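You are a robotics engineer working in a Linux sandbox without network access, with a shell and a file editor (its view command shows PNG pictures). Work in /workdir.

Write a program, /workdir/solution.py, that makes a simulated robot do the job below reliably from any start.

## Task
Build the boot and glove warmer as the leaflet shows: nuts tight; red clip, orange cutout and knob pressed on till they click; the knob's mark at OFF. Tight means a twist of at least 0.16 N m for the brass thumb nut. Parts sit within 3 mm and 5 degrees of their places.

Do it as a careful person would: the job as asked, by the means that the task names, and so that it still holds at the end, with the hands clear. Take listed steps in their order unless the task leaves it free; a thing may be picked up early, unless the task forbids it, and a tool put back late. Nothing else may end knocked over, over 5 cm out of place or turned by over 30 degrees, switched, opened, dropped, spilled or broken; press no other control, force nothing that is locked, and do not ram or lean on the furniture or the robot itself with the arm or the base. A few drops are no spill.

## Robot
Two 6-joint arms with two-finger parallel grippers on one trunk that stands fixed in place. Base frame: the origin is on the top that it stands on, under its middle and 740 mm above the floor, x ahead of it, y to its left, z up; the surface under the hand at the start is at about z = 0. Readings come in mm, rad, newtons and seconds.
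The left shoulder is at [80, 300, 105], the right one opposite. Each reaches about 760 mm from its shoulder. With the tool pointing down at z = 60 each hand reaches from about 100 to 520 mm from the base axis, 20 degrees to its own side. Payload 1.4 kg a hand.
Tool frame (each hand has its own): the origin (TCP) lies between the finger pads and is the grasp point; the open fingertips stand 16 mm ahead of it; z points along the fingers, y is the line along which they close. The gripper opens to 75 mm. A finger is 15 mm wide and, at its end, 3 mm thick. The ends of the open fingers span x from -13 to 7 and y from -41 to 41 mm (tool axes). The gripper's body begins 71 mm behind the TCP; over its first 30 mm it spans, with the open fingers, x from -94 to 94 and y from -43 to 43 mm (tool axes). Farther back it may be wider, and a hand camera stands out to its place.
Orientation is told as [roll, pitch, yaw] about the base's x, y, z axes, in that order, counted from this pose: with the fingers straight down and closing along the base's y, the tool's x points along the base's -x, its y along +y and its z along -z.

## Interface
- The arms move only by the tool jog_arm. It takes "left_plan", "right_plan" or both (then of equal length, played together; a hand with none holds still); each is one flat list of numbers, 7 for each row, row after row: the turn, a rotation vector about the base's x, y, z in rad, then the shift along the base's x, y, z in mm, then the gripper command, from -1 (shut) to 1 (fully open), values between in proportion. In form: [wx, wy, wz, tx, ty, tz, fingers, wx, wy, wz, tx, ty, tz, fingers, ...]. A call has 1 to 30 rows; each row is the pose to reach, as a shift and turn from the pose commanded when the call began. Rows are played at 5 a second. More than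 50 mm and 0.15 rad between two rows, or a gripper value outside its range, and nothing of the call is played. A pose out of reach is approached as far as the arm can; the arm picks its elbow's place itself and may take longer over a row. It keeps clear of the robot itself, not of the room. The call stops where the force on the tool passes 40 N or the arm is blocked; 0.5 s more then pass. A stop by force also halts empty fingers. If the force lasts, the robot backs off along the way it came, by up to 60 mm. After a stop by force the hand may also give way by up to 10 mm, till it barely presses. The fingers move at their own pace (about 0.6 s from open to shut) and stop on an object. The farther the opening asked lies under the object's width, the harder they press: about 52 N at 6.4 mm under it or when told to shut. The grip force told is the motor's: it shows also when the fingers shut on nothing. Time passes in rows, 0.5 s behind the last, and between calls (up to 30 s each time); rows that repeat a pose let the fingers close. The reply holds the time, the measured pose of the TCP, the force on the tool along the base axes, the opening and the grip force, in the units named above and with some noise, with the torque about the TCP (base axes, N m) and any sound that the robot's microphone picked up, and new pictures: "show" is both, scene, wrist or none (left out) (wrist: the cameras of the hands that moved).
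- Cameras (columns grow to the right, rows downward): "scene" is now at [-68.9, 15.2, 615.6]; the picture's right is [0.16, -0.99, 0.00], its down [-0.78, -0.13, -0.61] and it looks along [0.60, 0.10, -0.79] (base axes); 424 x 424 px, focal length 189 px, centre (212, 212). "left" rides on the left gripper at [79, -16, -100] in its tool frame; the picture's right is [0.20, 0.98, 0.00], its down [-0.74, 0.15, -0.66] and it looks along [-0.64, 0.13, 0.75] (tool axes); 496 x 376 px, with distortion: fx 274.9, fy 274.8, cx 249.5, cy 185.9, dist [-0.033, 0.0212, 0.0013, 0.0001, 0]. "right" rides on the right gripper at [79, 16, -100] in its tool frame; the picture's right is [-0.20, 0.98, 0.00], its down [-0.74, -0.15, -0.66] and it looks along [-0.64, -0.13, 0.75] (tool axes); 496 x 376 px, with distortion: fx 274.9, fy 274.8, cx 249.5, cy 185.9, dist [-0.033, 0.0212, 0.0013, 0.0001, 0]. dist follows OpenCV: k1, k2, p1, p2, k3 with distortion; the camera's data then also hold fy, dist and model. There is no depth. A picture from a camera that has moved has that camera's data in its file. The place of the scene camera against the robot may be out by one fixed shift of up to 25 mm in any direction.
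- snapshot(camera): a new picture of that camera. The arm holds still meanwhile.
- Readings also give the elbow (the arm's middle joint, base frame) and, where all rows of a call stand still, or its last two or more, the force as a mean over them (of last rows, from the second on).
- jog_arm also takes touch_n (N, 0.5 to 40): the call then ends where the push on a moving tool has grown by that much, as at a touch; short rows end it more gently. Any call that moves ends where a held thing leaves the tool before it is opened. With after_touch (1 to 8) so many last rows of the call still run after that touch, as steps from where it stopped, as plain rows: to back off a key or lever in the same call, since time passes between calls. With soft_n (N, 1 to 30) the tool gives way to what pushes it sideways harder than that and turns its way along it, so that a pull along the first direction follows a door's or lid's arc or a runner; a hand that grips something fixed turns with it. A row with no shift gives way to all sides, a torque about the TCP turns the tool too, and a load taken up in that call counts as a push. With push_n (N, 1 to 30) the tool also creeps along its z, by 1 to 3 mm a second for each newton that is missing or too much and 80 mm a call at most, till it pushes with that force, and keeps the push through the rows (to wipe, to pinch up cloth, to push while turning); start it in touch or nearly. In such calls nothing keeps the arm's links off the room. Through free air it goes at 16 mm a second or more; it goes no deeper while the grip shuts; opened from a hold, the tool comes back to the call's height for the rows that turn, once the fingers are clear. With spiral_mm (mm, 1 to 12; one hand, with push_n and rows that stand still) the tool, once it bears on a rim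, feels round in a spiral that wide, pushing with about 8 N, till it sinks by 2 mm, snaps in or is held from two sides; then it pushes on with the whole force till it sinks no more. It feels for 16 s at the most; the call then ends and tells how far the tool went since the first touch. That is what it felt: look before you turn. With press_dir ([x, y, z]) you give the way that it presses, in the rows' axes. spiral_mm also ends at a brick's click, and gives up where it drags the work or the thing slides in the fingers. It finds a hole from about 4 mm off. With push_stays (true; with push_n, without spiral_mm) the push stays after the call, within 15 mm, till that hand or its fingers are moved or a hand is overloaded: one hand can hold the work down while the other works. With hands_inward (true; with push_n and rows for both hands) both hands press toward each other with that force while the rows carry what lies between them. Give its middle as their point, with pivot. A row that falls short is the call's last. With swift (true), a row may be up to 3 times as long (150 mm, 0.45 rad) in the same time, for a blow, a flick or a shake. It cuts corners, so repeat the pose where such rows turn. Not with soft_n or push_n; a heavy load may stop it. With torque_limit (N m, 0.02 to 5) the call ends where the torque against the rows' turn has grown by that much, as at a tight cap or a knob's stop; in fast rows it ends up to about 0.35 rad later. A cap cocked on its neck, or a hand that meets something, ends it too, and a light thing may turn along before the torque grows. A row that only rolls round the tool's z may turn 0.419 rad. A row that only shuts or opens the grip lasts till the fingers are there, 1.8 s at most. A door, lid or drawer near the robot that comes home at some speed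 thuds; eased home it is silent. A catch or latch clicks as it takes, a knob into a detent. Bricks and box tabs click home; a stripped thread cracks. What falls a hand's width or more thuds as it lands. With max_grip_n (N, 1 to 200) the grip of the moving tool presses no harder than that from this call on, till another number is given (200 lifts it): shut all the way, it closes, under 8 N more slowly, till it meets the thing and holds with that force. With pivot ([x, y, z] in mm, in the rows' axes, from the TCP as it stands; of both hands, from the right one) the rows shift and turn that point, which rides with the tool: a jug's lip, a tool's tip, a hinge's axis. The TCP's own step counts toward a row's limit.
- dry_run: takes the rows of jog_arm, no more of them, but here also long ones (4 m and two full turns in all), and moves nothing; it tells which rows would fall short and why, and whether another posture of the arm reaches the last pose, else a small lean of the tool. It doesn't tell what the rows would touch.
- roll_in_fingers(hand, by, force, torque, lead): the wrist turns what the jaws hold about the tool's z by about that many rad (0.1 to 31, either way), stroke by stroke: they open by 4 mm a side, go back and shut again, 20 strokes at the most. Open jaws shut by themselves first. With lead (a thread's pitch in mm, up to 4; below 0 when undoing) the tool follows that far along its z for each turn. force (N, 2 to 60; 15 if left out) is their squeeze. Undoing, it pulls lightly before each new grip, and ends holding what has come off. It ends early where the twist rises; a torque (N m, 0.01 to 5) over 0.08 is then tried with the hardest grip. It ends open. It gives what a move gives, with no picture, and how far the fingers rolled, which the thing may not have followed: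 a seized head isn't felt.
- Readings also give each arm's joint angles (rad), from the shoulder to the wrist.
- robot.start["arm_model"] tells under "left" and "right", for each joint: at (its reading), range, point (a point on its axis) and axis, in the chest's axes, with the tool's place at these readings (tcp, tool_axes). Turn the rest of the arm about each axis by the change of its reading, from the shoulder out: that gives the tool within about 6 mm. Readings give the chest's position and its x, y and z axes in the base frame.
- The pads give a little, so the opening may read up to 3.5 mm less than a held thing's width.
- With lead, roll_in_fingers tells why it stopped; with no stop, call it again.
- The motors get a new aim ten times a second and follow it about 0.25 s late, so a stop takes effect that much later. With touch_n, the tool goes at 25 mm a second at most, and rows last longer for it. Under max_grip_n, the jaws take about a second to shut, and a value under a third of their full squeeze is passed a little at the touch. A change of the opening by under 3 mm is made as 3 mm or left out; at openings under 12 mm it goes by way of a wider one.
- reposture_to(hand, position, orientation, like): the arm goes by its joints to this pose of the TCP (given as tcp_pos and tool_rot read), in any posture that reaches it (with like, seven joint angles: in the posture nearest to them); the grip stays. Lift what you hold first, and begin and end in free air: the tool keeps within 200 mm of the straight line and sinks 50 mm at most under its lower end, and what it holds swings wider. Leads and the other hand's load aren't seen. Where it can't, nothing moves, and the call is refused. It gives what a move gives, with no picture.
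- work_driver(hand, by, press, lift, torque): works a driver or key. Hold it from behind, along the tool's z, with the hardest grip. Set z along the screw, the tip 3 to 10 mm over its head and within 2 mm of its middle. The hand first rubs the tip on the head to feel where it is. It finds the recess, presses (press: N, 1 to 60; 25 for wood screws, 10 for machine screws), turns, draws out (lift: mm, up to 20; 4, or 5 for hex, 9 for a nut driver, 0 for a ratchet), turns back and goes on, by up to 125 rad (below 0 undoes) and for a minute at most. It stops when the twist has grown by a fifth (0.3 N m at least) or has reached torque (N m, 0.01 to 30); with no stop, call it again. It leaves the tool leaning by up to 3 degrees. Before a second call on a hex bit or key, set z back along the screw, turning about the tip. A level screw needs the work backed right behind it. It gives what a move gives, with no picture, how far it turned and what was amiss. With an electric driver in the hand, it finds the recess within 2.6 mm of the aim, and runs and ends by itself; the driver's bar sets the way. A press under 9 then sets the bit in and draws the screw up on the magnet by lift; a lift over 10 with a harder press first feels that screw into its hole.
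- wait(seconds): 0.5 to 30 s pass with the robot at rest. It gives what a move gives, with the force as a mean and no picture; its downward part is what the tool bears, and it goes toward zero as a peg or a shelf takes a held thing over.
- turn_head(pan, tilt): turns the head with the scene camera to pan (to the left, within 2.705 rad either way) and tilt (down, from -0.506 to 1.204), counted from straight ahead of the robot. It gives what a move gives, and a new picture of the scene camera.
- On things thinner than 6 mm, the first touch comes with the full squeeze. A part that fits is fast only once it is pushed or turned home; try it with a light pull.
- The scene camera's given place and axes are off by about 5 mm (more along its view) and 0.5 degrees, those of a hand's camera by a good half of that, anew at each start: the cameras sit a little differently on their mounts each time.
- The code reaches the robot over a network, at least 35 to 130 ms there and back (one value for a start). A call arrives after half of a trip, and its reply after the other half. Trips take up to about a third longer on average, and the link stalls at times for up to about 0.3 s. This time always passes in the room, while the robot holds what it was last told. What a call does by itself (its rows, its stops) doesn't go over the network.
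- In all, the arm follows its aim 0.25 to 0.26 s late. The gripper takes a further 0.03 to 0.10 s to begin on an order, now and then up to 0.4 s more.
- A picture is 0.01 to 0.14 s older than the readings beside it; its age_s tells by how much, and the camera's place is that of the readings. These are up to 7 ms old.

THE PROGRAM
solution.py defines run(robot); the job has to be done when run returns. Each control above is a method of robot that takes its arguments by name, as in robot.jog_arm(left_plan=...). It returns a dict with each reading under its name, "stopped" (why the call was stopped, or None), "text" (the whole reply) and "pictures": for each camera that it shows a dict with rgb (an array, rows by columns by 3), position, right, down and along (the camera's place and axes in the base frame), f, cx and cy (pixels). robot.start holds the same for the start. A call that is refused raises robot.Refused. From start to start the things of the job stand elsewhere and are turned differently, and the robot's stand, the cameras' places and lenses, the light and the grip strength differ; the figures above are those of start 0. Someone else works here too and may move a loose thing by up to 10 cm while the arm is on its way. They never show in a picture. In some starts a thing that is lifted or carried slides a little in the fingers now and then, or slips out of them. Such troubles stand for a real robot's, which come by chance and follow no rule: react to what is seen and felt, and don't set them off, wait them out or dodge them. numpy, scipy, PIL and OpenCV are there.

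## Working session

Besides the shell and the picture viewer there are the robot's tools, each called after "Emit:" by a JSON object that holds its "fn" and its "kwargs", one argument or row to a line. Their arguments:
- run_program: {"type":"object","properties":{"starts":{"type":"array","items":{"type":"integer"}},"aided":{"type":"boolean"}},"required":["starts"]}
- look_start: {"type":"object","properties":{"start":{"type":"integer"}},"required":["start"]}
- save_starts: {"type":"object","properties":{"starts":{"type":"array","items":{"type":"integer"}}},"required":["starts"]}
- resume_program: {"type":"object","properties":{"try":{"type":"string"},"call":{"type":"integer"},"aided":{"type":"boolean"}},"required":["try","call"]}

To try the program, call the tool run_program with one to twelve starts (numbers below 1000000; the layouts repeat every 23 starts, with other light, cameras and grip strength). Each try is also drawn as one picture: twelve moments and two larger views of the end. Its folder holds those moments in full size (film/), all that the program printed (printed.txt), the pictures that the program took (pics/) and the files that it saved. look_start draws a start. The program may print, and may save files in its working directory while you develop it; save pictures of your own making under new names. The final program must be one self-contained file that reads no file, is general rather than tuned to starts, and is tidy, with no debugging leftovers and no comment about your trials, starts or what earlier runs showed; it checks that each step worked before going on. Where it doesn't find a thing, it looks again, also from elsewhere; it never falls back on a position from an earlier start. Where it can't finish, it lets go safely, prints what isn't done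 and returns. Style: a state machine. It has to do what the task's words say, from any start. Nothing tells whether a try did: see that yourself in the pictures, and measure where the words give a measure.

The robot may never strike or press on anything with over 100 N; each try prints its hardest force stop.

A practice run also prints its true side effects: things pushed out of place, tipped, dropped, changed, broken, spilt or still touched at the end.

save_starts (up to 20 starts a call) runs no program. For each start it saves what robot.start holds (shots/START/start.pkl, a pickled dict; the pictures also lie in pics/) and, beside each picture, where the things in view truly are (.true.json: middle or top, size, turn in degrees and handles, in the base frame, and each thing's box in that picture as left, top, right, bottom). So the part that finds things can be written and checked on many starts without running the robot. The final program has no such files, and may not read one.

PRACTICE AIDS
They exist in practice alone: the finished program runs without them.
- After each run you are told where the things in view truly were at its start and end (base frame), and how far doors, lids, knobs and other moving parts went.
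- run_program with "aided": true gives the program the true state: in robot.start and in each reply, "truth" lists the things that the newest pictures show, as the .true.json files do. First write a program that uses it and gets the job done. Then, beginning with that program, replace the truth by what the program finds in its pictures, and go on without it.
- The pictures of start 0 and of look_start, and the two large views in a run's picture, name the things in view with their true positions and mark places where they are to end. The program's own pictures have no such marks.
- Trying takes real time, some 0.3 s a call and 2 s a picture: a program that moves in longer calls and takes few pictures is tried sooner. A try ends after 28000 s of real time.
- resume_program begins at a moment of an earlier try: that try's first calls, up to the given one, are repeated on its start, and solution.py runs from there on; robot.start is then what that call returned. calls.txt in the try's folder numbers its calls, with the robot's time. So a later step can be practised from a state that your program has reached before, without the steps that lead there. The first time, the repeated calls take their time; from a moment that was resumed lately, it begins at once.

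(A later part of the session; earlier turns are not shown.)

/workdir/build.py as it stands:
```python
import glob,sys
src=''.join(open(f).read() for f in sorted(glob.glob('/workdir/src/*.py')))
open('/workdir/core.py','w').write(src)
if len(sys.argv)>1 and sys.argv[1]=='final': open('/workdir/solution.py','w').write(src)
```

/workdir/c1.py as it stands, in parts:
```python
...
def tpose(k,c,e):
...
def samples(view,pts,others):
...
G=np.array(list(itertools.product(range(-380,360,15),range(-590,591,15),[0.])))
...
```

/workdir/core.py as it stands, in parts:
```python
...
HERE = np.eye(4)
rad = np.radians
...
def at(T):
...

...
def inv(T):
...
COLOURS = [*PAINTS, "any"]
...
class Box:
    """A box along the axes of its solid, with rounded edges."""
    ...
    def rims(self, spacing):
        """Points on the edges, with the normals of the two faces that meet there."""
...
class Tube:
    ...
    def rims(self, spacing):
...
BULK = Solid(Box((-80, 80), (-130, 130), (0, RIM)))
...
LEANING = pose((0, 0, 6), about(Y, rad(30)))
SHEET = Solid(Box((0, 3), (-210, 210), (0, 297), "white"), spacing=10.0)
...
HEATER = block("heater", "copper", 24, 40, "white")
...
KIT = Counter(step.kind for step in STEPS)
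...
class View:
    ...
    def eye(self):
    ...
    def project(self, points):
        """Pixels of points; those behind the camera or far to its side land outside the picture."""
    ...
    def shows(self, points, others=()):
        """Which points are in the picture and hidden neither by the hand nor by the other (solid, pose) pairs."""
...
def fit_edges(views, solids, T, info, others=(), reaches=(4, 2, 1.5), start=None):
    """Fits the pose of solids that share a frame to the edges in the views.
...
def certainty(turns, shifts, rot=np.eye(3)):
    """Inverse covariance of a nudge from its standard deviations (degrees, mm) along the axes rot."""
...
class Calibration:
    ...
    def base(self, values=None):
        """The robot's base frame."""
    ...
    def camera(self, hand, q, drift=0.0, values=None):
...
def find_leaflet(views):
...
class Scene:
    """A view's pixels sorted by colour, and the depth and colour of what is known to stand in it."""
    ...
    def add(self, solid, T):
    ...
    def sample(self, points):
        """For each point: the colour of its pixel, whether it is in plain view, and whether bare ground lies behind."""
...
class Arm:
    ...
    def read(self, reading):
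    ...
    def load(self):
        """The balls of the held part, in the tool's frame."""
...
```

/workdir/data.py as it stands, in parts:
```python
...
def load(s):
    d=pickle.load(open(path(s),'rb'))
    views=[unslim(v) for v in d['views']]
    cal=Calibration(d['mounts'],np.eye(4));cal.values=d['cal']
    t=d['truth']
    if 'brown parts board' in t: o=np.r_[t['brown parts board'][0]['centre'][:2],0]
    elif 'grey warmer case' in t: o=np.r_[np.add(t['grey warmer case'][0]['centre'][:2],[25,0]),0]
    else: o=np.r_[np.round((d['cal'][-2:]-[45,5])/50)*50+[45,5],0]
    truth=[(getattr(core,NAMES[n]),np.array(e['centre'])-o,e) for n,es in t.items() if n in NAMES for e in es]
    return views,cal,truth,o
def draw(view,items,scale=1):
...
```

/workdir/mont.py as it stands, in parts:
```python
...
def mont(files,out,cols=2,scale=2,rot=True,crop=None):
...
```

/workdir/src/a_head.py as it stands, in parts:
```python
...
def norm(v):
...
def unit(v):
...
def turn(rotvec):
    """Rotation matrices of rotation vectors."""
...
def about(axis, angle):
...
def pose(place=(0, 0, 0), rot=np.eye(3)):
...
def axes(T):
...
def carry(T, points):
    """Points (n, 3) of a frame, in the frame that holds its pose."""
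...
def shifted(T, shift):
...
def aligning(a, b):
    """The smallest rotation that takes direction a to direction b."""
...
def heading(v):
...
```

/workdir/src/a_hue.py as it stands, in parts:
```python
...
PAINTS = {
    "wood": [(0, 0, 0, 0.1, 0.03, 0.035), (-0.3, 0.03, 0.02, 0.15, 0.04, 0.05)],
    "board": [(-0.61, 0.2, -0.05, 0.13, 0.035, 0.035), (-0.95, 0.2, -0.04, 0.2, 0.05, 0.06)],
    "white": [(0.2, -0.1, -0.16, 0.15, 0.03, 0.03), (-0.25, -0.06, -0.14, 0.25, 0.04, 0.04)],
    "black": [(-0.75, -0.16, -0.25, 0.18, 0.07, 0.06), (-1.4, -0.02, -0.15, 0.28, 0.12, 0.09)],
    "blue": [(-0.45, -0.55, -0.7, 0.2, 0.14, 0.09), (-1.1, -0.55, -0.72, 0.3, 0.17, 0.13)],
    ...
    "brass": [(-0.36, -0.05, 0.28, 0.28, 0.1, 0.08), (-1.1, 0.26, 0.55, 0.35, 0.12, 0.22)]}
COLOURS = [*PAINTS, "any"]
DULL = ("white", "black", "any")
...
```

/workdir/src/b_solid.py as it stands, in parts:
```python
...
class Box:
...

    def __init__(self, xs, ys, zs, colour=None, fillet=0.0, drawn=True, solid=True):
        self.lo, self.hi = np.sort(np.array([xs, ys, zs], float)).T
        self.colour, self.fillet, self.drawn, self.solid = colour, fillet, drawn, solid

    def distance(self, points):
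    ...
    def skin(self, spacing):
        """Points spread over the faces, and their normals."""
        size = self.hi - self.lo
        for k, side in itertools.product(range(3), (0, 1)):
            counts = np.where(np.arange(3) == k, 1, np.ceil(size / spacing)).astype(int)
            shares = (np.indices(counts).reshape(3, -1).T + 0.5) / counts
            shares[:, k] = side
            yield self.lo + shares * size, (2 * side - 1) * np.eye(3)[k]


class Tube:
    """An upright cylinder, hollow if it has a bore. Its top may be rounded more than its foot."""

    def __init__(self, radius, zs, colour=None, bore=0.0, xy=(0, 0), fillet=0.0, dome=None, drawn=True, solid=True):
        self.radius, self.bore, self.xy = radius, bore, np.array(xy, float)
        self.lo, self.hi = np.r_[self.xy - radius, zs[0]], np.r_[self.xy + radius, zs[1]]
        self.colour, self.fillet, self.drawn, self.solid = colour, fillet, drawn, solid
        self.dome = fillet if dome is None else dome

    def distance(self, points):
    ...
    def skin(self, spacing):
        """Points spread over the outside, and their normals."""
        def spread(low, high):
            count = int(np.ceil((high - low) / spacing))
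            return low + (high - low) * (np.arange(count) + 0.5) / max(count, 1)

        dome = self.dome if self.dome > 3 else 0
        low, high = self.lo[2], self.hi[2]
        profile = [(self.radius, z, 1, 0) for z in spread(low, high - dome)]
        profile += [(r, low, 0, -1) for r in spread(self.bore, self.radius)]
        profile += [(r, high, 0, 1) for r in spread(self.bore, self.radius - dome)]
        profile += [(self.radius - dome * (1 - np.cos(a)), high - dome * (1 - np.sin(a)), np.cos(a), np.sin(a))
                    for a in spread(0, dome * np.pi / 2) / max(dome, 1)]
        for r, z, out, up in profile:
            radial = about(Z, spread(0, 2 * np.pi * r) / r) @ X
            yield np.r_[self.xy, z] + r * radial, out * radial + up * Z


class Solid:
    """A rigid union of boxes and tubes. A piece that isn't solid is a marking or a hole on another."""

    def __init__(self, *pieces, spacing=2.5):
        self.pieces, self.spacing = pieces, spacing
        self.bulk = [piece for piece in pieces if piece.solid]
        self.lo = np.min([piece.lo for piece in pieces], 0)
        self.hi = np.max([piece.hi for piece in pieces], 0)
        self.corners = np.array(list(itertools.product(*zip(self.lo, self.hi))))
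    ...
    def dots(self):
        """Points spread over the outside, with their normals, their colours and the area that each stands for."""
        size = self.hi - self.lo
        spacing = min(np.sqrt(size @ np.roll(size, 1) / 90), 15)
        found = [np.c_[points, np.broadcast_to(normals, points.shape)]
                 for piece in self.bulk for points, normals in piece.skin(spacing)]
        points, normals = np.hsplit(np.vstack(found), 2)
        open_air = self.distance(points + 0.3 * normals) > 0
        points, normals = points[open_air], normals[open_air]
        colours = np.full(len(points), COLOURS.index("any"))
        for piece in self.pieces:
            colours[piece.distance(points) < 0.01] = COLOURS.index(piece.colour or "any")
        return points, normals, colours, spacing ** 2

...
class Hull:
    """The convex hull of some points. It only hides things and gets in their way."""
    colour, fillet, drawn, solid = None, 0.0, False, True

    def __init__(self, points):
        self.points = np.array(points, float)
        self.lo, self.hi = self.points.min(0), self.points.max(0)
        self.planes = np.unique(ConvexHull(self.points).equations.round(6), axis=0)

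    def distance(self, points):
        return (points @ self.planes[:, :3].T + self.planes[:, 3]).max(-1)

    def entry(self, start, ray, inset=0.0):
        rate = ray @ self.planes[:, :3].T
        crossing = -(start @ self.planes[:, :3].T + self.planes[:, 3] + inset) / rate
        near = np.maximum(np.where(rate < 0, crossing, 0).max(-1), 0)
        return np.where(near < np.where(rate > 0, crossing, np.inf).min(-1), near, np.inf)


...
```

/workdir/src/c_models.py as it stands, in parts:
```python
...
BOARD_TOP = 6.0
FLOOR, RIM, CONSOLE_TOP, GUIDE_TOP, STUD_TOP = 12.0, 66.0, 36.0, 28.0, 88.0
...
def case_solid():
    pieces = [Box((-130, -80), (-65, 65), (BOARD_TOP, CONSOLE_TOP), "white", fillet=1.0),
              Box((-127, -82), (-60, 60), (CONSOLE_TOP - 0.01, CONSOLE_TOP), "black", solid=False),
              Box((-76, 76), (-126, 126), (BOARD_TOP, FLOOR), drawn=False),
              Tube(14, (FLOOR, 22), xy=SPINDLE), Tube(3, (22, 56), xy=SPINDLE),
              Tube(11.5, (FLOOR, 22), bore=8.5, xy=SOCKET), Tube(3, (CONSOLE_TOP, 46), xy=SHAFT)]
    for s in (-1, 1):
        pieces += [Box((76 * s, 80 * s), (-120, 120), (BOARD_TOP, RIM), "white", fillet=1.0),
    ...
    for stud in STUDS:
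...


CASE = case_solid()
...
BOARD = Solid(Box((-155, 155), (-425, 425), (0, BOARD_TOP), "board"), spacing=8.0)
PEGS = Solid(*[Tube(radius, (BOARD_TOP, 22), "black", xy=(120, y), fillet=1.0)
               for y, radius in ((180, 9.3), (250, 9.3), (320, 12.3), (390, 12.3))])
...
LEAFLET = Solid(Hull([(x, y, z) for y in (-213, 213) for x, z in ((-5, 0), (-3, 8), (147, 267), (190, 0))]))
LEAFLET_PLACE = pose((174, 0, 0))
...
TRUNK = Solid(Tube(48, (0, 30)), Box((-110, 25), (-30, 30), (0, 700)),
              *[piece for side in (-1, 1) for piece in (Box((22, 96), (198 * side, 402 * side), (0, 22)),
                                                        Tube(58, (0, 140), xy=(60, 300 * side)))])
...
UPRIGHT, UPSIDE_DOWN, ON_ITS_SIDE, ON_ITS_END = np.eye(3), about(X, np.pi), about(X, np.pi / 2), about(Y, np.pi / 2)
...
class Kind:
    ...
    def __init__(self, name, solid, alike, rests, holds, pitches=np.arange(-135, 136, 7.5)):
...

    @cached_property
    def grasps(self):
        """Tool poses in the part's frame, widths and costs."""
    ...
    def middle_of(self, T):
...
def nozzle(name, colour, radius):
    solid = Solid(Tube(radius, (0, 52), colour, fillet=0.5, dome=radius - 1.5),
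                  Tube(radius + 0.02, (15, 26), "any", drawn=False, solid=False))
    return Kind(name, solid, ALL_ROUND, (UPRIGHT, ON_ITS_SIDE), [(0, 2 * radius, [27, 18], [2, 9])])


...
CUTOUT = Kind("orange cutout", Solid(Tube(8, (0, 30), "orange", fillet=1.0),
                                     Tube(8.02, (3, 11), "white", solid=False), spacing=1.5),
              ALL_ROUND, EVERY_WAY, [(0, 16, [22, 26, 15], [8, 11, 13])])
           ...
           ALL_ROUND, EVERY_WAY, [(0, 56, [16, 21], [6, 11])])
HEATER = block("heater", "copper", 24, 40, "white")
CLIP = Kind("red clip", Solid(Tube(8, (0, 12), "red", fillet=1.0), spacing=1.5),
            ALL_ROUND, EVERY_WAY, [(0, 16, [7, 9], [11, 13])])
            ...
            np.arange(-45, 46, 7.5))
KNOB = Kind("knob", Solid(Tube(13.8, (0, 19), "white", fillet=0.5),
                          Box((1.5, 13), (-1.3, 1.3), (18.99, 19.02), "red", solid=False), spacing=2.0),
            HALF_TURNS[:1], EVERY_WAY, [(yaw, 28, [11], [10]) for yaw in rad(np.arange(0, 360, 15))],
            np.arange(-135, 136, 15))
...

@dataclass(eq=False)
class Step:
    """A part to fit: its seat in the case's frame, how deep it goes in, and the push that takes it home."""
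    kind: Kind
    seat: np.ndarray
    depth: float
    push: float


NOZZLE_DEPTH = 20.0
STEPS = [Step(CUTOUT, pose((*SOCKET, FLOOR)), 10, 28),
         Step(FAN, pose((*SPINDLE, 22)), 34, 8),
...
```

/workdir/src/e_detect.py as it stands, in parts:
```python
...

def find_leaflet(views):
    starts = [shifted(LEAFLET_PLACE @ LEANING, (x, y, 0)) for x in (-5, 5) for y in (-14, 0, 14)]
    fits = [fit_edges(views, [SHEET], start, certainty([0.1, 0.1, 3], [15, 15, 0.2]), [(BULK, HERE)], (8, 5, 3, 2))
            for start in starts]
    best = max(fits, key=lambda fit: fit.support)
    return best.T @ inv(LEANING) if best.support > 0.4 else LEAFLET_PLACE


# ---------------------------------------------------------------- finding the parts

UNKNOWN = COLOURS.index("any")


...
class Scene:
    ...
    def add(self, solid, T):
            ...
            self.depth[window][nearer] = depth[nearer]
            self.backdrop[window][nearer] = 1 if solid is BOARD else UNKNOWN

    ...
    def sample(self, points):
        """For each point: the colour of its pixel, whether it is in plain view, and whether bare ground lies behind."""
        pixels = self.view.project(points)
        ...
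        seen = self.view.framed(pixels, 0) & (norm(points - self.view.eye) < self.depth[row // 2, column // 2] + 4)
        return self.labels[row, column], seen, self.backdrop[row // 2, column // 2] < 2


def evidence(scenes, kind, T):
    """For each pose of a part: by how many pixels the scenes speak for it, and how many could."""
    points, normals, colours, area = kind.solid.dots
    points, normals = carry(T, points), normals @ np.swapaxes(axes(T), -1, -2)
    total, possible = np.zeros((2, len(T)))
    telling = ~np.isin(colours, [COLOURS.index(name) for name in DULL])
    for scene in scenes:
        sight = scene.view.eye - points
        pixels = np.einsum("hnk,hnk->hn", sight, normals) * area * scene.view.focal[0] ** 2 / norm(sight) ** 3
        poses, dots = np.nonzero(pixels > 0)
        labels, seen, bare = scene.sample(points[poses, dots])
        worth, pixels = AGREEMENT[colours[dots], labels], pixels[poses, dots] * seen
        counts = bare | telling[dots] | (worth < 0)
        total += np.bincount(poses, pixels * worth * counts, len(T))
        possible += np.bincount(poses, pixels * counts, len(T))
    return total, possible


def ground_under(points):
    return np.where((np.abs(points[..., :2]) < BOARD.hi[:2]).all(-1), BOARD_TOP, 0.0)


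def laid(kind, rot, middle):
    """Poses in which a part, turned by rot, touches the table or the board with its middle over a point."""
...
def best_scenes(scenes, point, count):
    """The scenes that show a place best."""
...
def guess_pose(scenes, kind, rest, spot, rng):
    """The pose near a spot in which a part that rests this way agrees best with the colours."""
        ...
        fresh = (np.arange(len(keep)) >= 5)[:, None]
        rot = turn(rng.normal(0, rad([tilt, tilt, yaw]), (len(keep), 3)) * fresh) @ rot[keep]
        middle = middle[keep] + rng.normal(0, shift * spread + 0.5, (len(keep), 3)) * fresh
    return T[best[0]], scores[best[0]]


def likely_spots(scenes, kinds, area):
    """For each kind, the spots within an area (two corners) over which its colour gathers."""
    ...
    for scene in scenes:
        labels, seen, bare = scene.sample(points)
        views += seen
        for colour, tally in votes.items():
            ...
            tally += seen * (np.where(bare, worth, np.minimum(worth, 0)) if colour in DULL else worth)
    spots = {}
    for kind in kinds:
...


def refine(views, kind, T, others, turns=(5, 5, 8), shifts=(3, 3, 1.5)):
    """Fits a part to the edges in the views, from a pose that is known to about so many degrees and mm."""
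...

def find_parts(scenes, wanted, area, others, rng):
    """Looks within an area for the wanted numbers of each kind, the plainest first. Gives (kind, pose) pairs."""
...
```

```bash
cd /workdir && python3 - <<'E'
s=open('/workdir/src/b_solid.py').read()
s=s.replace('''        """Points spread over the faces, and their normals."""''','''        """Points spread over the faces, their normals and the area of each."""''')
s=s.replace("""            yield self.lo + shares * size, (2 * side - 1) * np.eye(3)[k]
""","""            yield self.lo + shares * size, (2 * side - 1) * np.eye(3)[k], size.prod() / size[k] / len(shares)
""")
old=s[s.index('        """Points spread over the outside, and their normals."""'):s.index("class Solid:")]
new='''        """Points spread over the outside, their normals and the area of each."""
        def spread(low, high):
            marks = np.linspace(low, high, int(np.ceil((high - low) / spacing)) + 1)
            return list(zip((marks[1:] + marks[:-1]) / 2, np.diff(marks)))

        dome = self.dome if self.dome > 3 else 0
        low, high = self.lo[2], self.hi[2]
        profile = [(self.radius, z, 1, 0, width) for z, width in spread(low, high - dome)]
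        profile += [(r, low, 0, -1, width) for r, width in spread(self.bore, self.radius)]
        profile += [(r, high, 0, 1, width) for r, width in spread(self.bore, self.radius - dome)]
        for arc, width in spread(0, dome * np.pi / 2):
            out, up = np.cos(arc / dome), np.sin(arc / dome)
            profile.append((self.radius - dome * (1 - out), high - dome * (1 - up), out, up, width))
        for r, z, out, up, width in profile:
            arcs, lengths = np.transpose(spread(0, 2 * np.pi * r))
            radial = about(Z, arcs / r) @ X
            yield np.r_[self.xy, z] + r * radial, out * radial + up * Z, width * lengths[0]


'''
s=s.replace(old,new)
old=s[s.index("        spacing = min(np.sqrt(size @"):s.index("    @cached_property\n    def rims")]
new='''        spacing = min(np.sqrt(size @ np.roll(size, 1) / 90), 15)
        found = np.vstack([np.c_[points, np.broadcast_to(normals, points.shape), np.full(len(points), area)]
                           for piece in self.bulk for points, normals, area in piece.skin(spacing)])
        found = found[self.distance(found[:, :3] + 0.3 * found[:, 3:6]) > 0]
        colours = np.zeros(len(found), int)
        for piece in self.pieces:
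            colours[piece.distance(found[:, :3]) < 0.01] = COLOURS.index(piece.colour)
        return found[:, :3], found[:, 3:6], colours, found[:, 6]

'''
s=s.replace(old,new)
s=s.replace("def __init__(self, xs, ys, zs, colour=None,",'def __init__(self, xs, ys, zs, colour="any",').replace("def __init__(self, radius, zs, colour=None,",'def __init__(self, radius, zs, colour="any",').replace("colour, fillet, drawn, solid = None,",'colour, fillet, drawn, solid = "any",')
open('/workdir/src/b_solid.py','w').write(s)
s=open('/workdir/src/c_models.py').read()
s=s.replace('''dome=radius - 1.5),
                  Tube(radius + 0.02, (15, 26), "any", drawn=False, solid=False))''','''dome=radius - 1.5),
                  Tube(radius - 3.5, (-0.02, 0), solid=False))''')
s=s.replace('''Solid(Tube(8, (0, 12), "red", fillet=1.0), spacing=1.5),''','''Solid(Tube(8, (0, 12), "red", fillet=1.0), Tube(3, (-0.02, 0), "black", solid=False),
                              spacing=1.5),''')
s=s.replace('''Solid(Tube(13.8, (0, 19), "white", fillet=0.5),''','''Solid(Tube(13.8, (0, 19), "white", fillet=0.5), Tube(3, (-0.02, 0), "black", solid=False),''')
open('/workdir/src/c_models.py','w').write(s)
E
python3 build.py; cat > c4.py <<'E'
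import os;os.environ['OPENBLAS_NUM_THREADS']='1'
from c1 import *
from collections import defaultdict
H=defaultdict(lambda:np.zeros(11));D=defaultdict(list)
for s in range(0,23,1):
    V,cal,t,o=load(s)
    P=[(k,tpose(k,c,e)) for k,c,e in t if e['tilt']<=1]
    things=[(CASE,HERE),(BOARD,HERE),(PEGS,HERE),(LEAFLET,LEAFLET_PLACE),(TRUNK,cal.base())]
    for v in V[::2]:
        sc=Scene(v,things)
        for k,T in P: sc.add(k.solid,T)
        for k,c,e in t:
            if e['tilt']>1: sc.add(Solid(Tube(k.size.max()/2+3,(0,k.size[0]+12))),pose(c*[1,1,0]))
        for b in(0,1): H['ground',b,'']+=np.bincount(sc.labels[::2,::2][(sc.backdrop==b)&(sc.depth>0)],minlength=11)
        for k,T in P:
            p,n,c,a=k.solid.dots;p=carry(T,p);n=n@axes(T).T;f=(unit(v.eye-p)*n).sum(1)
            l,seen,_=sc.sample(p);w=np.maximum(f,0)*seen*a
            for ci in np.unique(c):
                for nm,m in(('top',n[:,2]>.5),('side',n[:,2]<=.5)): H[k.name,COLOURS[ci],nm]+=np.bincount(l,w*(c==ci)*m,11)
print(' '*40,' '.join(c[:5].rjust(5) for c in COLOURS[:11]))
for k,h in H.items():
    if h.sum()>0: print(str(k).ljust(42)[:42],' '.join(f'{x:5.0f}' for x in 100*h/h.sum()))
E
time python3 c4.py
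```

```text
                                          wood board white black  blue yello orang   red green coppe brass
('ground', 0, '')                             98     0     1     0     0     0     0     0     0     0     0
('ground', 1, '')                              2    96     1     1     0     0     0     0     0     1     0
('fan wheel', 'white', 'top')                  0     0    96     4     0     0     0     0     0     0     0
('fan wheel', 'white', 'side')                 3     5    87     5     0     0     0     0     0     0     0
('fan wheel', 'any', 'side')                   0     0    86    14     0     0     0     0     0     0     0
('heater', 'white', 'side')                    7    17    67     7     0     0     0     0     0     2     0
('heater', 'copper', 'top')                    5    14     0     0     0     0     0     0     0    81     0
('heater', 'copper', 'side')                   5    29     2     2     0     0     0     0     0    61     0
('dust filter', 'white', 'side')               9     0    90     0     0     0     0     0     0     0     0
('dust filter', 'green', 'top')                1     0     0     0     0     0     0     0    95     0     3
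('dust filter', 'green', 'side')              11     0     2     5     0     0     0     0    66     0    16
('charcoal filter', 'black', 'top')            2     0    12    85     0     0     0     0     0     0     0
('charcoal filter', 'black', 'side')           9    15     1    74     0     0     0     0     1     0     0
('deck', 'black', 'top')                       2     1    12    82     1     0     0     0     0     0     1
('deck', 'black', 'side')                      4    14     2    79     1     0     0     0     0     0     0
('deck', 'blue', 'top')                        0     0     0     2    98     0     0     0     0     0     0
('deck', 'blue', 'side')                       0     0     0     5    95     0     0     0     0     0     0
('deck', 'yellow', 'top')                      0     0     0     0     0    89     0     0     0     0    10
('deck', 'yellow', 'side')                     1     0     0     1     0    64     0     0     2     0    32
('deck', 'any', 'top')                         4    37     1    58     0     0     0     0     0     0     0
('long pipe', 'white', 'top')                  0     0    96     3     0     0     0     0     0     0     0
('long pipe', 'white', 'side')                 3     0    94     2     0     0     0     0     0     0     0
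('blue nozzle', 'blue', 'top')                 0     0     0     0   100     0     0     0     0     0     0
('blue nozzle', 'blue', 'side')                0     0     1    13    86     0     0     0     0     0     0
('short pipe', 'white', 'top')                 0     0    98     1     0     0     0     0     0     0     0
('short pipe', 'white', 'side')                2     0    94     3     0     0     0     0     0     0     0
('yellow nozzle', 'yellow', 'top')             0     0     0     0     0    92     0     0     0     0     8
('yellow nozzle', 'yellow', 'side')            0     1     0     0     0    81     0     0     0     0    18
('red clip', 'red', 'top')                     0     2     0     0     0     0     0    97     0     0     0
('red clip', 'red', 'side')                    0     9     1     0     0     0     0    90     0     1     0
('thumb nut', 'brass', 'top')                  3     1     1     0     0     3     0     0     0     1    91
('thumb nut', 'brass', 'side')                 4     3     0     0     0     2     0     0     0    23    67
('knob', 'white', 'top')                       0     1    97     0     0     0     0     1     0     0     0
('knob', 'white', 'side')                      7     5    80     7     0     0     0     0     0     0     0
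('orange cutout', 'white', 'side')             0    16     0     0     0     0     6     0     0    78     0
('orange cutout', 'orange', 'top')             0     4     0     0     0     0    93     0     0     3     0
('orange cutout', 'orange', 'side')            0    13     0     0     0     0    77     0     0    10     0
real	0m22.993s
user	0m21.745s
sys	0m0.832s
```

```bash
cd /workdir && python3 - <<'E'
s=open('/workdir/src/a_hue.py').read()
old=s[s.index('COLOURS = [*PAINTS'):]
new='''COLOURS = [*PAINTS, "silver", "any"]
TONES = np.array([[1 / 3, 1, 0], [1 / 3, -1, 1], [1 / 3, 0, -1]], np.float32)
WOOD_TONE = np.array([5.2, 0.09, 0.16])


def agreement():
    """How much a pixel speaks for a surface: by the colours of the surface, the pixel and what lies behind.

    A pixel that what lies behind explains just as well is left out (NaN).
    """
    index = COLOURS.index
    table = np.eye(len(COLOURS)) * 1.3 - 0.3
    table[index("any")] = 0.6
    table[:, :2] = -1
    for surface, pixels, worth in (
            ("white", ["black"], 0), ("black", ["white", "board"], -0.2), ("copper", ["board", "wood"], -0.4),
            ("brass", ["copper", "yellow"], 0.4), ("yellow", ["brass"], 0.4), ("green", ["brass", "white"], 0.3),
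            ("blue", ["black"], 0), ("silver", ["white", "black", "copper"], 0.8), ("silver", ["board", "wood"], -0.3),
            ("silver", ["orange"], -1)):
        table[index(surface), [index(pixel) for pixel in pixels]] = worth
    table = np.repeat(table[..., None], len(COLOURS), 2)
    for behind in range(2, len(COLOURS)):
        explained = (table[behind, :, 0] >= 0) & (np.arange(len(COLOURS)) >= 2)
        table[:, explained, behind] = np.nan
    table[:, :, index("any")] = np.nan
    return table


AGREEMENT = agreement()
'''
s=s.replace(old,new)
open('/workdir/src/a_hue.py','w').write(s)
s=open('/workdir/src/c_models.py').read()
s=s.replace('Tube(8.02, (3, 11), "white", solid=False)','Tube(8.02, (3, 11), "silver", solid=False)').replace('24, 40, "white")','24, 40, "silver")')
s=s.replace('Box((-76, 76), (-126, 126), (BOARD_TOP, FLOOR), drawn=False)','Box((-76, 76), (-126, 126), (BOARD_TOP, FLOOR), "silver", drawn=False)')
open('/workdir/src/c_models.py','w').write(s)

s=open('/workdir/src/e_detect.py').read()
s=s.replace("= 1 if solid is BOARD else UNKNOWN","= COLOURS.index(piece.colour)")
s=s.replace('''and whether bare ground lies behind."""''','''and the colour of what lies behind."""''').replace("self.backdrop[row // 2, column // 2] < 2\n","self.backdrop[row // 2, column // 2]\n")
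old=s[s.index("    telling = "):s.index("def ground_under")]
new='''    for scene in scenes:
        sight = scene.view.eye - points
        pixels = np.einsum("hnk,hnk->hn", sight, normals) * areas * scene.view.focal[0] ** 2 / norm(sight) ** 3
        poses, dots = np.nonzero(pixels > 0)
        labels, seen, behind = scene.sample(points[poses, dots])
        worth = AGREEMENT[colours[dots], labels, behind]
        pixels = pixels[poses, dots] * (seen & np.isfinite(worth))
        total += np.bincount(poses, pixels * np.nan_to_num(worth), len(T))
        possible += np.bincount(poses, pixels, len(T))
    return total, possible


'''
s=s.replace(old,new).replace("points, normals, colours, area = kind","points, normals, colours, areas = kind")
old=s[s.index("        labels, seen, bare = scene.sample(points)\n"):s.index("    spots = {}")]
new='''        labels, seen, behind = scene.sample(points)
        views += seen
        for colour, tally in votes.items():
            tally += seen * np.nan_to_num(AGREEMENT[COLOURS.index(colour), labels, behind])
'''
s=s.replace(old,new)
old=s[s.index("def find_parts("):]
new='''def rested(views, kind, T, others):
    """Fits a part that lies on the table or the board: flat on a face if that fits as well as tilted."""
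    def lowered(rot, T):
        return laid(kind, rot[None], kind.middle_of(T)[None])[0]

    free = refine(views, kind, T, others, (6, 6, 8), (3, 3, 2))
    free = refine(views, kind, lowered(axes(free.T), free.T), others, (2, 2, 4), (2, 2, 0.3))
    up = axes(free.T)[2]
    faces = np.array([Z, -Z, unit(up * [1, 1, 0])] if kind.round else [X, -X, Y, -Y, Z, -Z])
    face = axes(free.T) @ faces[np.argmax(faces @ up)]
    flat = refine(views, kind, lowered(aligning(face, Z) @ axes(free.T), free.T), others, (0.02, 0.02, 4), (2, 2, 0.02))
    return flat if flat.support > free.support - 0.04 else free


def with_mark(views, T):
    """The knob's pose, turned about its axis to where the views show its red mark."""
    turns = T @ pose(rot=about(Z, rad(np.arange(0, 360, 3))))
    points = carry(turns, [(r, y, 19) for r in (5, 7, 9, 11) for y in (-0.7, 0.7)])
    redness = np.zeros(len(turns))
    for view in views:
        if view.shows(points[:, -1]).all() and (view.eye - points[0, 0]) @ axes(T)[:, 2] > 0:
            rgb = np.log(cv2.remap(view.rgb, view.project(points).astype(np.float32), None, cv2.INTER_LINEAR) + 8.0)
            redness += (rgb[..., 0] - rgb[..., 1]).mean(1)
    return turns[redness.argmax()]


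def find_parts(scenes, wanted, area, others, rng):
    """Looks within an area for the wanted numbers of each kind, the plainest first. Gives (kind, pose) pairs."""
    def judged(kind, T, near):
        fit = rested([scene.view for scene in near], kind, T, others)
        (total,), (possible,) = evidence(near, kind, fit.T[None])
        plausible = total > max(0.3 * possible, 30) and fit.support > 0.35
        return total * (0.5 + fit.support) / 1.5 * plausible, fit.T

    guesses, found, wanted, others = [], [], Counter(wanted), list(others)
    for kind, spots in likely_spots(scenes, list(wanted), area).items():
        for spot in spots:
            near = best_scenes(scenes, spot, 5)
            for rest in kind.rests if near else ():
                T, score = guess_pose(near, kind, rest, spot, rng)
                guesses.append(Guess(score, kind, T, rest, near))
    while guesses:
        guess = max(guesses, key=lambda guess: guess.score * (1 if guess.rest is UPRIGHT else 0.93))
        kind, near = guess.kind, guess.scenes
        if wanted[kind] <= 0 or guess.score <= 0:
            guesses.remove(guess)
        elif not guess.judged:
            (guess.score, guess.T), guess.judged = judged(kind, guess.T, near), True
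        else:
            guesses.remove(guess)
            print(kind.name, round(guess.score), kind.middle_of(guess.T))
            found.append((kind, with_mark([scene.view for scene in near], guess.T) if kind is KNOB else guess.T))
            others.append((kind.solid, guess.T))
            wanted[kind] -= 1
            for scene in scenes:
                scene.add(kind.solid, guess.T)
            for rival in guesses:
                middle = rival.kind.middle_of(rival.T)
                if wanted[rival.kind] > 0 and norm(middle - kind.middle_of(guess.T)) < 120 + kind.size.max() / 2:
                    score = evidence(rival.scenes, rival.kind, rival.T[None])[0][0]
                    if 0 < score < 0.7 * rival.score:
                        rival.T, score = guess_pose(rival.scenes, rival.kind, rival.rest, middle, rng)
                    inside = kind.solid.distance(carry(inv(guess.T) @ rival.T, rival.kind.solid.dots[0])) < 0
                    rival.score, rival.judged = score * (inside.mean() < 0.1), False
    return found
'''
s=s.replace(old,new)
s=s.replace('''def find_parts(''','''@dataclass(eq=False)
class Guess:
    score: float
    kind: Kind
    T: np.ndarray
    rest: np.ndarray
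    scenes: list
    judged: bool = False


def find_parts(''')
open('/workdir/src/e_detect.py','w').write(s)
s=open('/workdir/data.py').read()
s=s.replace("    t=d['truth']\n","    for v in views:\n        if not(v.support>.5 and v.count>400): v.camera=cal.camera(v.hand,v.q,v.drift)\n    t=d['truth']\n")
open('/workdir/data.py','w').write(s)
E
python3 build.py; (python3 d3.py 0 1 2 3 4 5 6 7 8 9 10 > /tmp/a.txt 2>&1 &  python3 d3.py 11 12 13 14 15 16 17 18 19 20 21 22 > /tmp/b.txt 2>&1; wait); cat /tmp/a.txt /tmp/b.txt
```

```text
0 24s med 0.4 deck d3.2 tilt 1/0 dyaw -0; blue nozzle d8.5 tilt 90/0 dyaw 0; EXTRA knob [ -60. -200.   15.]
1 28s med 0.6 MISS blue nozzle [ 55. 350.  32.]; EXTRA blue nozzle [ 70. 167.  26.]
2 24s med 0.8 MISS heater [ -13. -424.   26.]; deck d2.5 tilt 0/0 dyaw -0; blue nozzle d9.4 tilt 90/0 dyaw 0; yellow nozzle d6.9 tilt 16/0 dyaw 0; thumb nut d1.4 tilt 8/0 dyaw 0
3 26s med 0.5 yellow nozzle d12.9 tilt 90/0 dyaw 0; MISS yellow nozzle [ -77. -397.   32.]
4 27s med 0.6 long pipe d2.7 tilt 91/90 dyaw 0; blue nozzle d9.3 tilt 90/0 dyaw 0
5 30s med 2.7 heater d4.1 tilt 0/0 dyaw 1; dust filter d3.2 tilt 2/0 dyaw -1; charcoal filter d3.6 tilt 0/0 dyaw 1; long pipe d8.5 tilt 90/90 dyaw 0; yellow nozzle d3.5 tilt 0/0 dyaw 0; yellow nozzle d4.2 tilt 0/0 dyaw 0; thumb nut d4.0 tilt 15/0 dyaw 0; thumb nut d3.4 tilt 0/0 dyaw 0; knob d3.2 tilt 0/0 dyaw 1
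6 25s med 0.7 long pipe d6.7 tilt 90/90 dyaw 0; yellow nozzle d13.6 tilt 90/0 dyaw 0; blue nozzle d5.1 tilt 90/12 dyaw 0; blue nozzle d9.0 tilt 90/0 dyaw 0
7 23s med 0.7 dust filter d4.8 tilt 87/90 dyaw 0; deck d1.7 tilt 0/0 dyaw 180; long pipe d5.0 tilt 90/90 dyaw 0; yellow nozzle d13.7 tilt 90/0 dyaw 0; blue nozzle d8.8 tilt 90/0 dyaw 0
8 24s med 0.7 blue nozzle d6.9 tilt 90/12 dyaw 0; blue nozzle d9.2 tilt 90/0 dyaw 0; yellow nozzle d12.7 tilt 90/0 dyaw 0; yellow nozzle d13.6 tilt 90/0 dyaw 0
9 23s med 0.4 deck d2.7 tilt 1/0 dyaw -0; MISS blue nozzle [ 74. 291.  32.]; MISS blue nozzle [122. 138.  32.]; thumb nut d1.4 tilt 6/0 dyaw 0
10 29s med 0.7 MISS charcoal filter [ 103. -421.   29.]; MISS long pipe [256. 381.  15.]; MISS long pipe [252. 300.  15.]; blue nozzle d9.0 tilt 90/0 dyaw 0; MISS short pipe [139. -77.  51.]; EXTRA long pipe [236. 244.  43.]; EXTRA short pipe [218. 297.  24.]; EXTRA long pipe [236. 254.  48.]
11 24s med 0.7 yellow nozzle d13.6 tilt 90/0 dyaw 0; EXTRA knob [ -60. -201.   15.]
12 25s med 0.8 dust filter d3.8 tilt 83/92 dyaw 0; deck d1.7 tilt 0/0 dyaw 180; yellow nozzle d12.7 tilt 90/0 dyaw 0; orange cutout d2.8 tilt 90/104 dyaw 0; thumb nut d1.9 tilt 0/6 dyaw 0
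13 22s med 0.6 yellow nozzle d12.2 tilt 90/0 dyaw 0; blue nozzle d9.2 tilt 90/0 dyaw 0
14 26s med 0.6 blue nozzle d6.9 tilt 90/0 dyaw 0; yellow nozzle d13.1 tilt 90/0 dyaw 0; yellow nozzle d13.7 tilt 90/0 dyaw 0
15 25s med 0.9 heater d1.4 tilt 95/90 dyaw 0; deck d1.7 tilt 0/0 dyaw 180; yellow nozzle d14.9 tilt 90/0 dyaw 0; yellow nozzle d14.0 tilt 90/0 dyaw 0
16 25s med 0.4 yellow nozzle d13.1 tilt 90/0 dyaw 0; short pipe d11.0 tilt 91/90 dyaw 0; thumb nut d2.7 tilt 0/0 dyaw 0
17 25s med 0.5 deck d2.6 tilt 1/0 dyaw -0; MISS blue nozzle [ 62. 183.  32.]; MISS short pipe [168. 333.  45.]; MISS yellow nozzle [ -37. -395.   32.]; EXTRA short pipe [ 221. -246.   32.]
18 26s med 0.3 MISS blue nozzle [155. 449.  26.]; EXTRA blue nozzle [-28. 237.  32.]
19 23s med 0.7 deck d2.6 tilt 0/0 dyaw 0; yellow nozzle d12.2 tilt 78/0 dyaw 0
20 23s med 0.8 deck d0.4 tilt 0/0 dyaw -180; yellow nozzle d13.5 tilt 90/0 dyaw 0; MISS blue nozzle [ 55. 350.  32.]; blue nozzle d9.0 tilt 90/0 dyaw 0
21 24s med 0.5 deck d0.4 tilt 0/0 dyaw 180; blue nozzle d6.0 tilt 90/16 dyaw 0; blue nozzle d9.8 tilt 90/0 dyaw 0; yellow nozzle d10.8 tilt 97/0 dyaw 0; yellow nozzle d13.5 tilt 90/0 dyaw 0; EXTRA knob [ -60. -200.   15.]
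22 24s med 1.0 long pipe d6.1 tilt 90/90 dyaw 0; yellow nozzle d13.8 tilt 90/0 dyaw 0; MISS yellow nozzle [ -89. -380.   32.]
```

```bash
cd /workdir && python3 - <<'E'
s=open('/workdir/src/b_solid.py').read()
old=s[s.index("        found = np.vstack([np.c_[points, np.broadcast_to(normals, points.shape), np.full"):s.index("        colours = np.zeros(len(found), int)")]
new='''        found = []
        for piece in self.bulk:
            own = np.vstack([np.c_[points, np.broadcast_to(normals, points.shape), np.full(len(points), area)]
                             for points, normals, area in piece.skin(spacing)])
            for other in self.bulk:
                own = own[(other.distance(own[:, :3] + 0.3 * own[:, 3:6]) > 0) | (other is piece)]
            found.append(own)
        found = np.vstack(found)
'''
s=s.replace(old,new)
open('/workdir/src/b_solid.py','w').write(s)
s=open('/workdir/src/e_detect.py').read()
s=s.replace('''        rot = turn(rng.normal(0, rad([tilt, tilt, yaw]), (len(keep), 3)) * fresh) @ rot[keep]
''','''        flips = about(Z, np.pi * (rng.random(len(keep)) < 0.25) * fresh[:, 0])
        rot = turn(rng.normal(0, rad([tilt, tilt, yaw]), (len(keep), 3)) * fresh) @ flips @ rot[keep]
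''')
open('/workdir/src/e_detect.py','w').write(s)
E
python3 build.py; cat > all3.sh <<'E'
(python3 d3.py 0 1 2 3 4 5 6 7 8 9 10 > /tmp/a.txt 2>&1 &  python3 d3.py 11 12 13 14 15 16 17 18 19 20 21 22 > /tmp/b.txt 2>&1; wait); cat /tmp/a.txt /tmp/b.txt
E
sh all3.sh
```

```text
0 22s med 0.4 EXTRA knob [ -60. -200.   15.]
1 24s med 0.6 
2 23s med 0.7 MISS heater [ -13. -424.   26.]; deck d2.5 tilt 0/0 dyaw -0; thumb nut d2.1 tilt 10/0 dyaw 0
3 25s med 0.5 
4 23s med 0.6 deck d3.4 tilt 0/0 dyaw -0
5 27s med 2.7 heater d4.1 tilt 0/0 dyaw 1; dust filter d3.2 tilt 2/0 dyaw -1; charcoal filter d3.6 tilt 0/0 dyaw 1; long pipe d8.6 tilt 90/90 dyaw 0; yellow nozzle d3.5 tilt 0/0 dyaw 0; yellow nozzle d3.8 tilt 3/0 dyaw 0; thumb nut d3.1 tilt 0/0 dyaw 0; thumb nut d3.4 tilt 0/0 dyaw 0; knob d3.2 tilt 0/0 dyaw 2
6 23s med 0.7 
7 21s med 0.6 
8 22s med 0.4 
9 21s med 0.4 orange cutout d10.4 tilt 15/90 dyaw 0
10 28s med 0.6 MISS charcoal filter [ 103. -421.   29.]; MISS long pipe [256. 381.  15.]; MISS short pipe [139. -77.  51.]; orange cutout d1.5 tilt 82/90 dyaw 0; EXTRA long pipe [243. 248.  42.]; EXTRA short pipe [261. 386.  13.]
11 23s med 0.7 EXTRA knob [ -60. -201.   15.]
12 22s med 0.8 dust filter d2.4 tilt 100/92 dyaw 0; orange cutout d2.7 tilt 90/104 dyaw 0; thumb nut d1.4 tilt 0/6 dyaw 0
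13 20s med 0.6 
14 26s med 0.6 charcoal filter d7.3 tilt 90/92 dyaw 0
15 24s med 0.9 deck d2.9 tilt 0/0 dyaw -0
16 22s med 0.4 thumb nut d2.6 tilt 0/0 dyaw 0
17 21s med 0.5 deck d2.6 tilt 1/0 dyaw -0; MISS short pipe [168. 333.  45.]; EXTRA short pipe [ 213. -240.   47.]
18 23s med 0.4 
19 23s med 0.6 deck d2.6 tilt 0/0 dyaw 0; thumb nut d2.8 tilt 0/29 dyaw 0
20 22s med 0.7 
21 24s med 0.5 EXTRA knob [ -60. -200.   15.]
22 23s med 0.9 
```

```bash
cd /workdir && cat > d4.py <<'E'
from data import *
from mont import mont
import sys
K={k.name:k for k in KIT}
def crops(s,p,n=4,half=45,sc=4):
    V,cal,t,o=load(s);F=[(K[k].solid,T) for k,T in pickle.load(open(f'/tmp/found{s}.pkl','rb'))]
    L=find_leaflet(V);print(s,at(L),heading(axes(L)@X))
    things=[(CASE,HERE),(BOARD,HERE),(PEGS,HERE),(LEAFLET,L),(TRUNK,cal.base())]
    S=best_scenes([Scene(v,things) for v in V],np.array(p,float),n);out=[]
    for x in S:
        im=draw(x.view,F+[(SHEET,L@LEANING),(BOARD,HERE),(PEGS,HERE)],sc);c=(x.view.project(np.array(p,float))*sc).astype(int)+half*sc
        im=cv2.copyMakeBorder(im,*[half*sc]*4,0);out.append(im[c[1]-half*sc:c[1]+half*sc,c[0]-half*sc:c[0]+half*sc])
    return out+[out[0]*0]*(n-len(out))
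if __name__=='__main__':
    mont(crops(10,(243,248,42))+crops(17,(213,-240,47))+crops(2,(-13,-424,26))+crops(9,(85,-448,8)),'v/m.png',4,1)
E
python3 d4.py
```

```text
10 [176.35  -2.64   0.08] 0.0026948409375004314
17 [175.46 -19.18  -0.03] 0.03057228865407774
2 [168.33  -0.08   0.1 ] -3.32218551233996e-05
9 [172.73  -7.64   0.03] 0.0005932976806260684
```

View /workdir/v/m.png

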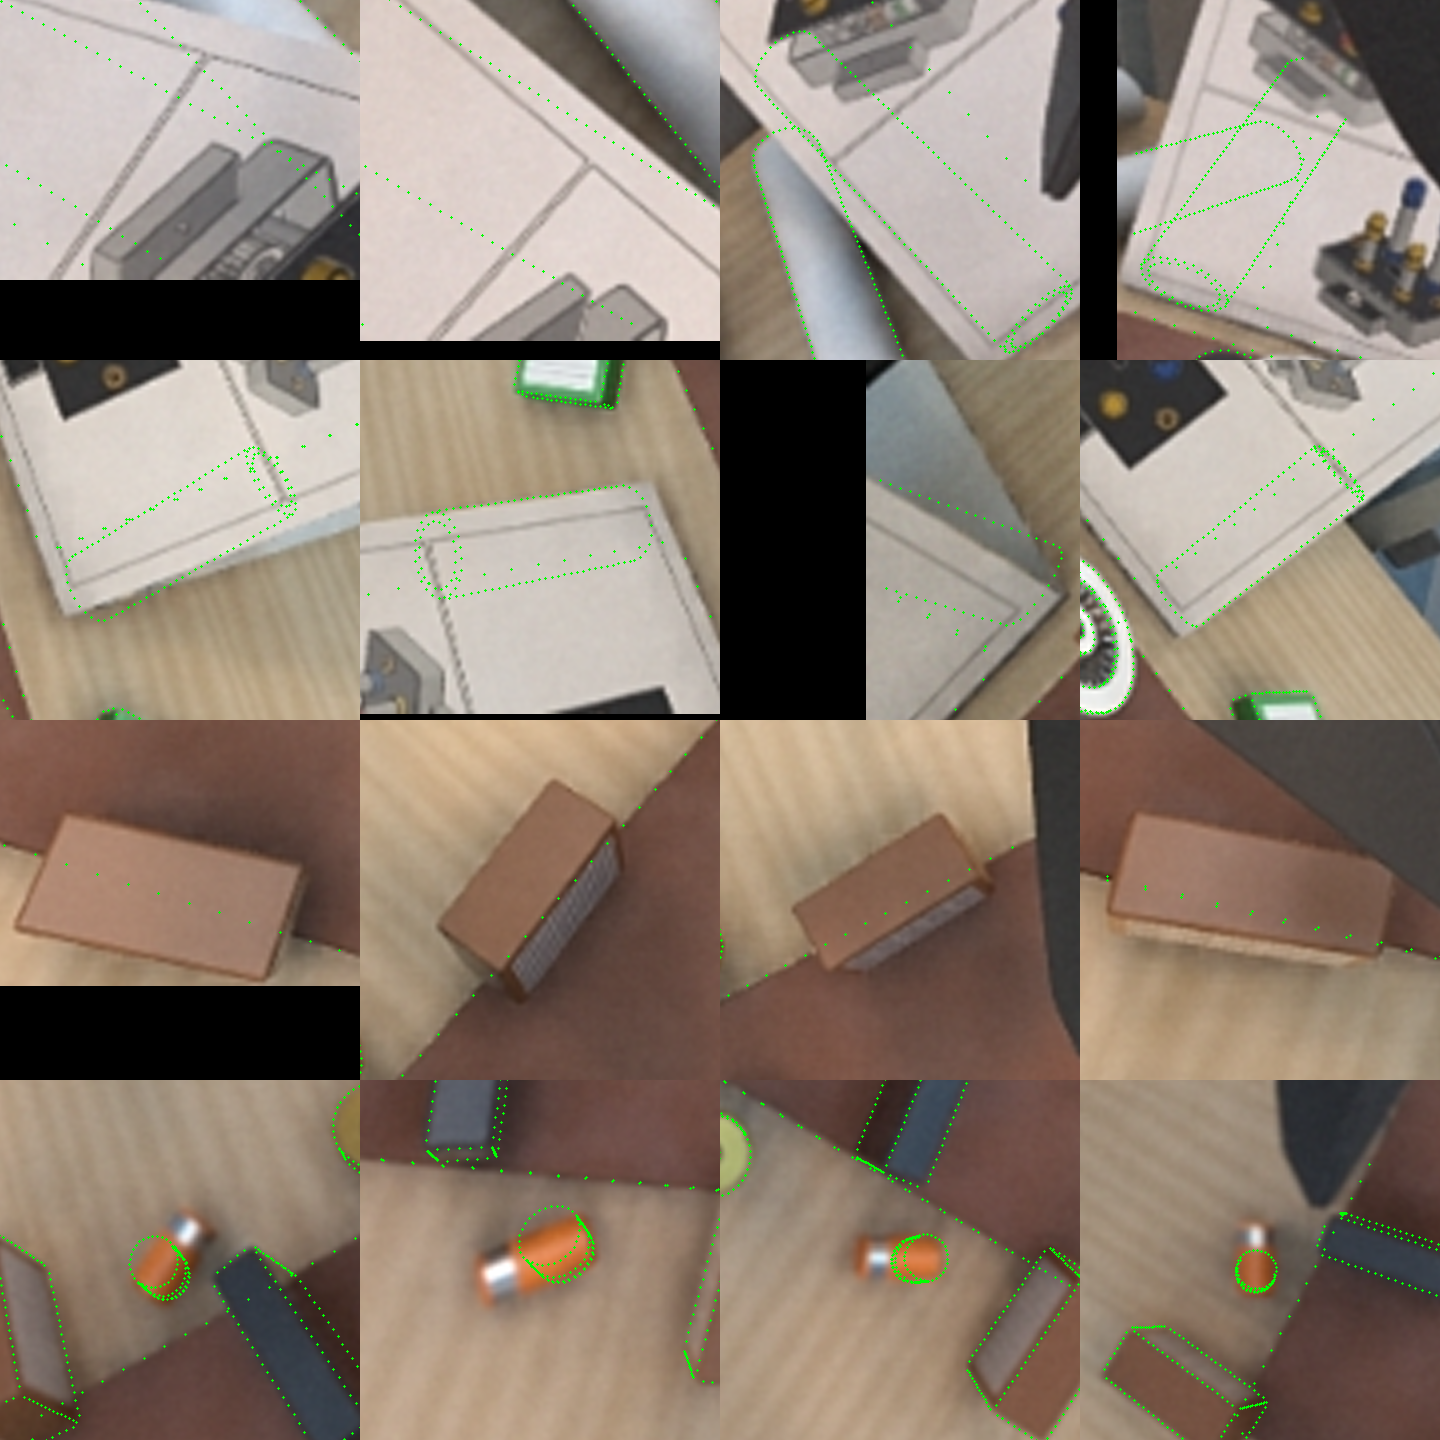

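```bash
cd /workdir && python3 - <<'E'
s=open('/workdir/src/e_detect.py').read()
old=s[s.index("def find_leaflet"):s.index("# ---------------------------------------------------------------- finding the parts")]
new='''def find_leaflet(views):
    def fitted(start):
        return fit_edges(views, [SHEET], start, certainty([0.1, 0.1, 3], [15, 15, 0.2]), [(BULK, HERE)], (8, 4, 2))

    outline = carry(LEAFLET_PLACE @ LEANING, SHEET.rims[:, :3])
    views = sorted(views, key=lambda view: -view.shows(outline).sum())[:6]
    best = max((fitted(shifted(LEAFLET_PLACE @ LEANING, (x, y, 0))) for x in (-4, 10) for y in range(-70, 71, 14)),
               key=lambda fit: fit.support)
    return fitted(best.T).T @ inv(LEANING) if best.support > 0.4 else LEAFLET_PLACE


'''
s=s.replace(old,new)
s=s.replace("        plausible = total","        print('  ?',kind.name,round(total),round(total/possible,2),round(fit.support,2),kind.middle_of(fit.T),fit.T[2,2].round(2))\n        plausible = total")
open('/workdir/src/e_detect.py','w').write(s)
E
python3 build.py; python3 d3.py 9 | grep cutout;python3 d3.py 2 | grep 'heater\|deck'; cat > c5.py <<'E'
from c1 import *
for s in range(23):
    V,cal,t,o=load(s);out=[]
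    things=[(CASE,HERE),(BOARD,HERE),(LEAFLET,LEAFLET_PLACE),(TRUNK,cal.base())]
    for k,c,e in t:
        if k is HEATER and e['tilt']<=1:
            T=tpose(k,c,e);p=carry(T,[(x,y,40) for x in(-15,0,15) for y in(-5,5)])
            oth=things+[(k.solid,tpose(k,c,e)) for k,c,e in t if e['tilt']<=1]
            for v in V[-10:]:
                a=samples(v,p,oth)
                if len(a)<6: continue
                b=np.log(samples(v,G[onb]+[0,0,6],oth)+8)@TONES-PAINTS['board'][0][:3];w=np.log(samples(v,G[offb],oth)+8)@TONES
                out.append(np.median(np.log(a+8)@TONES,0)-np.median(np.r_[b,w],0))
    if out: out=np.array(out);print(s,out[out[:,0].argmin()],out[out[:,0].argmax()])
E
python3 c5.py
```

```text
  ? orange cutout 338 0.41 0.51 [  86.28 -450.83    7.97] 0.0
  ? orange cutout 303 0.61 0.57 [  89.51 -444.29   16.62] 0.97
  ? orange cutout 269 0.54 0.49 [  89.67 -444.25   16.6 ] -0.96
orange cutout 216 [  89.51 -444.29   16.62]
9 20s med 0.4 orange cutout d10.4 tilt 15/90 dyaw 0
  ? deck 36083 0.72 0.73 [-109.73  368.04   24.51] 1.0
deck 29511 [-109.73  368.04   24.51]
  ? heater 393 0.07 0.7 [ -13.24 -424.58   26.  ] 1.0
  ? heater 391 0.07 0.7 [ -13.27 -424.58   26.  ] 1.0
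  ? heater 299 0.06 0.41 [ -20.58 -425.18   34.  ] -0.0
  ? heater 299 0.06 0.41 [ -20.58 -425.17   34.  ] -0.0
  ? heater -415 -0.06 0.4 [ -13.49 -423.23   25.69] -0.4
  ? heater 393 0.07 0.7 [ -13.24 -424.58   26.  ] 1.0
2 22s med 0.7 MISS heater [ -13. -424.   26.]; deck d2.5 tilt 0/0 dyaw -0; thumb nut d2.1 tilt 10/0 dyaw 0
0 [-0.59  0.15  0.01] [-0.59  0.15  0.01]
1 [-0.5   0.24  0.09] [-0.44  0.2   0.03]
2 [-0.57  0.15 -0.01] [-0.2   0.1  -0.05]
3 [-0.49  0.22  0.1 ] [-0.41  0.2   0.05]
4 [-0.59  0.17  0.01] [-0.33  0.16 -0.  ]
5 [-0.48  0.25  0.12] [-0.41  0.22  0.05]
6 [-0.49  0.2   0.  ] [-0.29  0.12 -0.04]
7 [-0.51  0.22  0.08] [-0.45  0.23  0.08]
8 [-0.55  0.22  0.04] [-0.33  0.15 -0.02]
10 [-0.52  0.25  0.1 ] [-0.47  0.25  0.11]
11 [-0.5   0.24  0.09] [-0.47  0.24  0.1 ]
12 [-0.4   0.16 -0.03] [-0.28  0.13 -0.05]
13 [-0.47  0.22  0.09] [-0.45  0.23  0.08]
14 [-0.45  0.2   0.04] [-0.43  0.23  0.07]
16 [-0.52  0.24  0.11] [-0.4   0.23  0.08]
17 [-0.47  0.22  0.09] [-0.4   0.19 -0.02]
20 [-0.49  0.22  0.07] [-0.26  0.11 -0.05]
21 [-0.57  0.15 -0.01] [-0.28  0.12 -0.07]
22 [-0.46  0.2   0.01] [-0.46  0.2   0.01]
```

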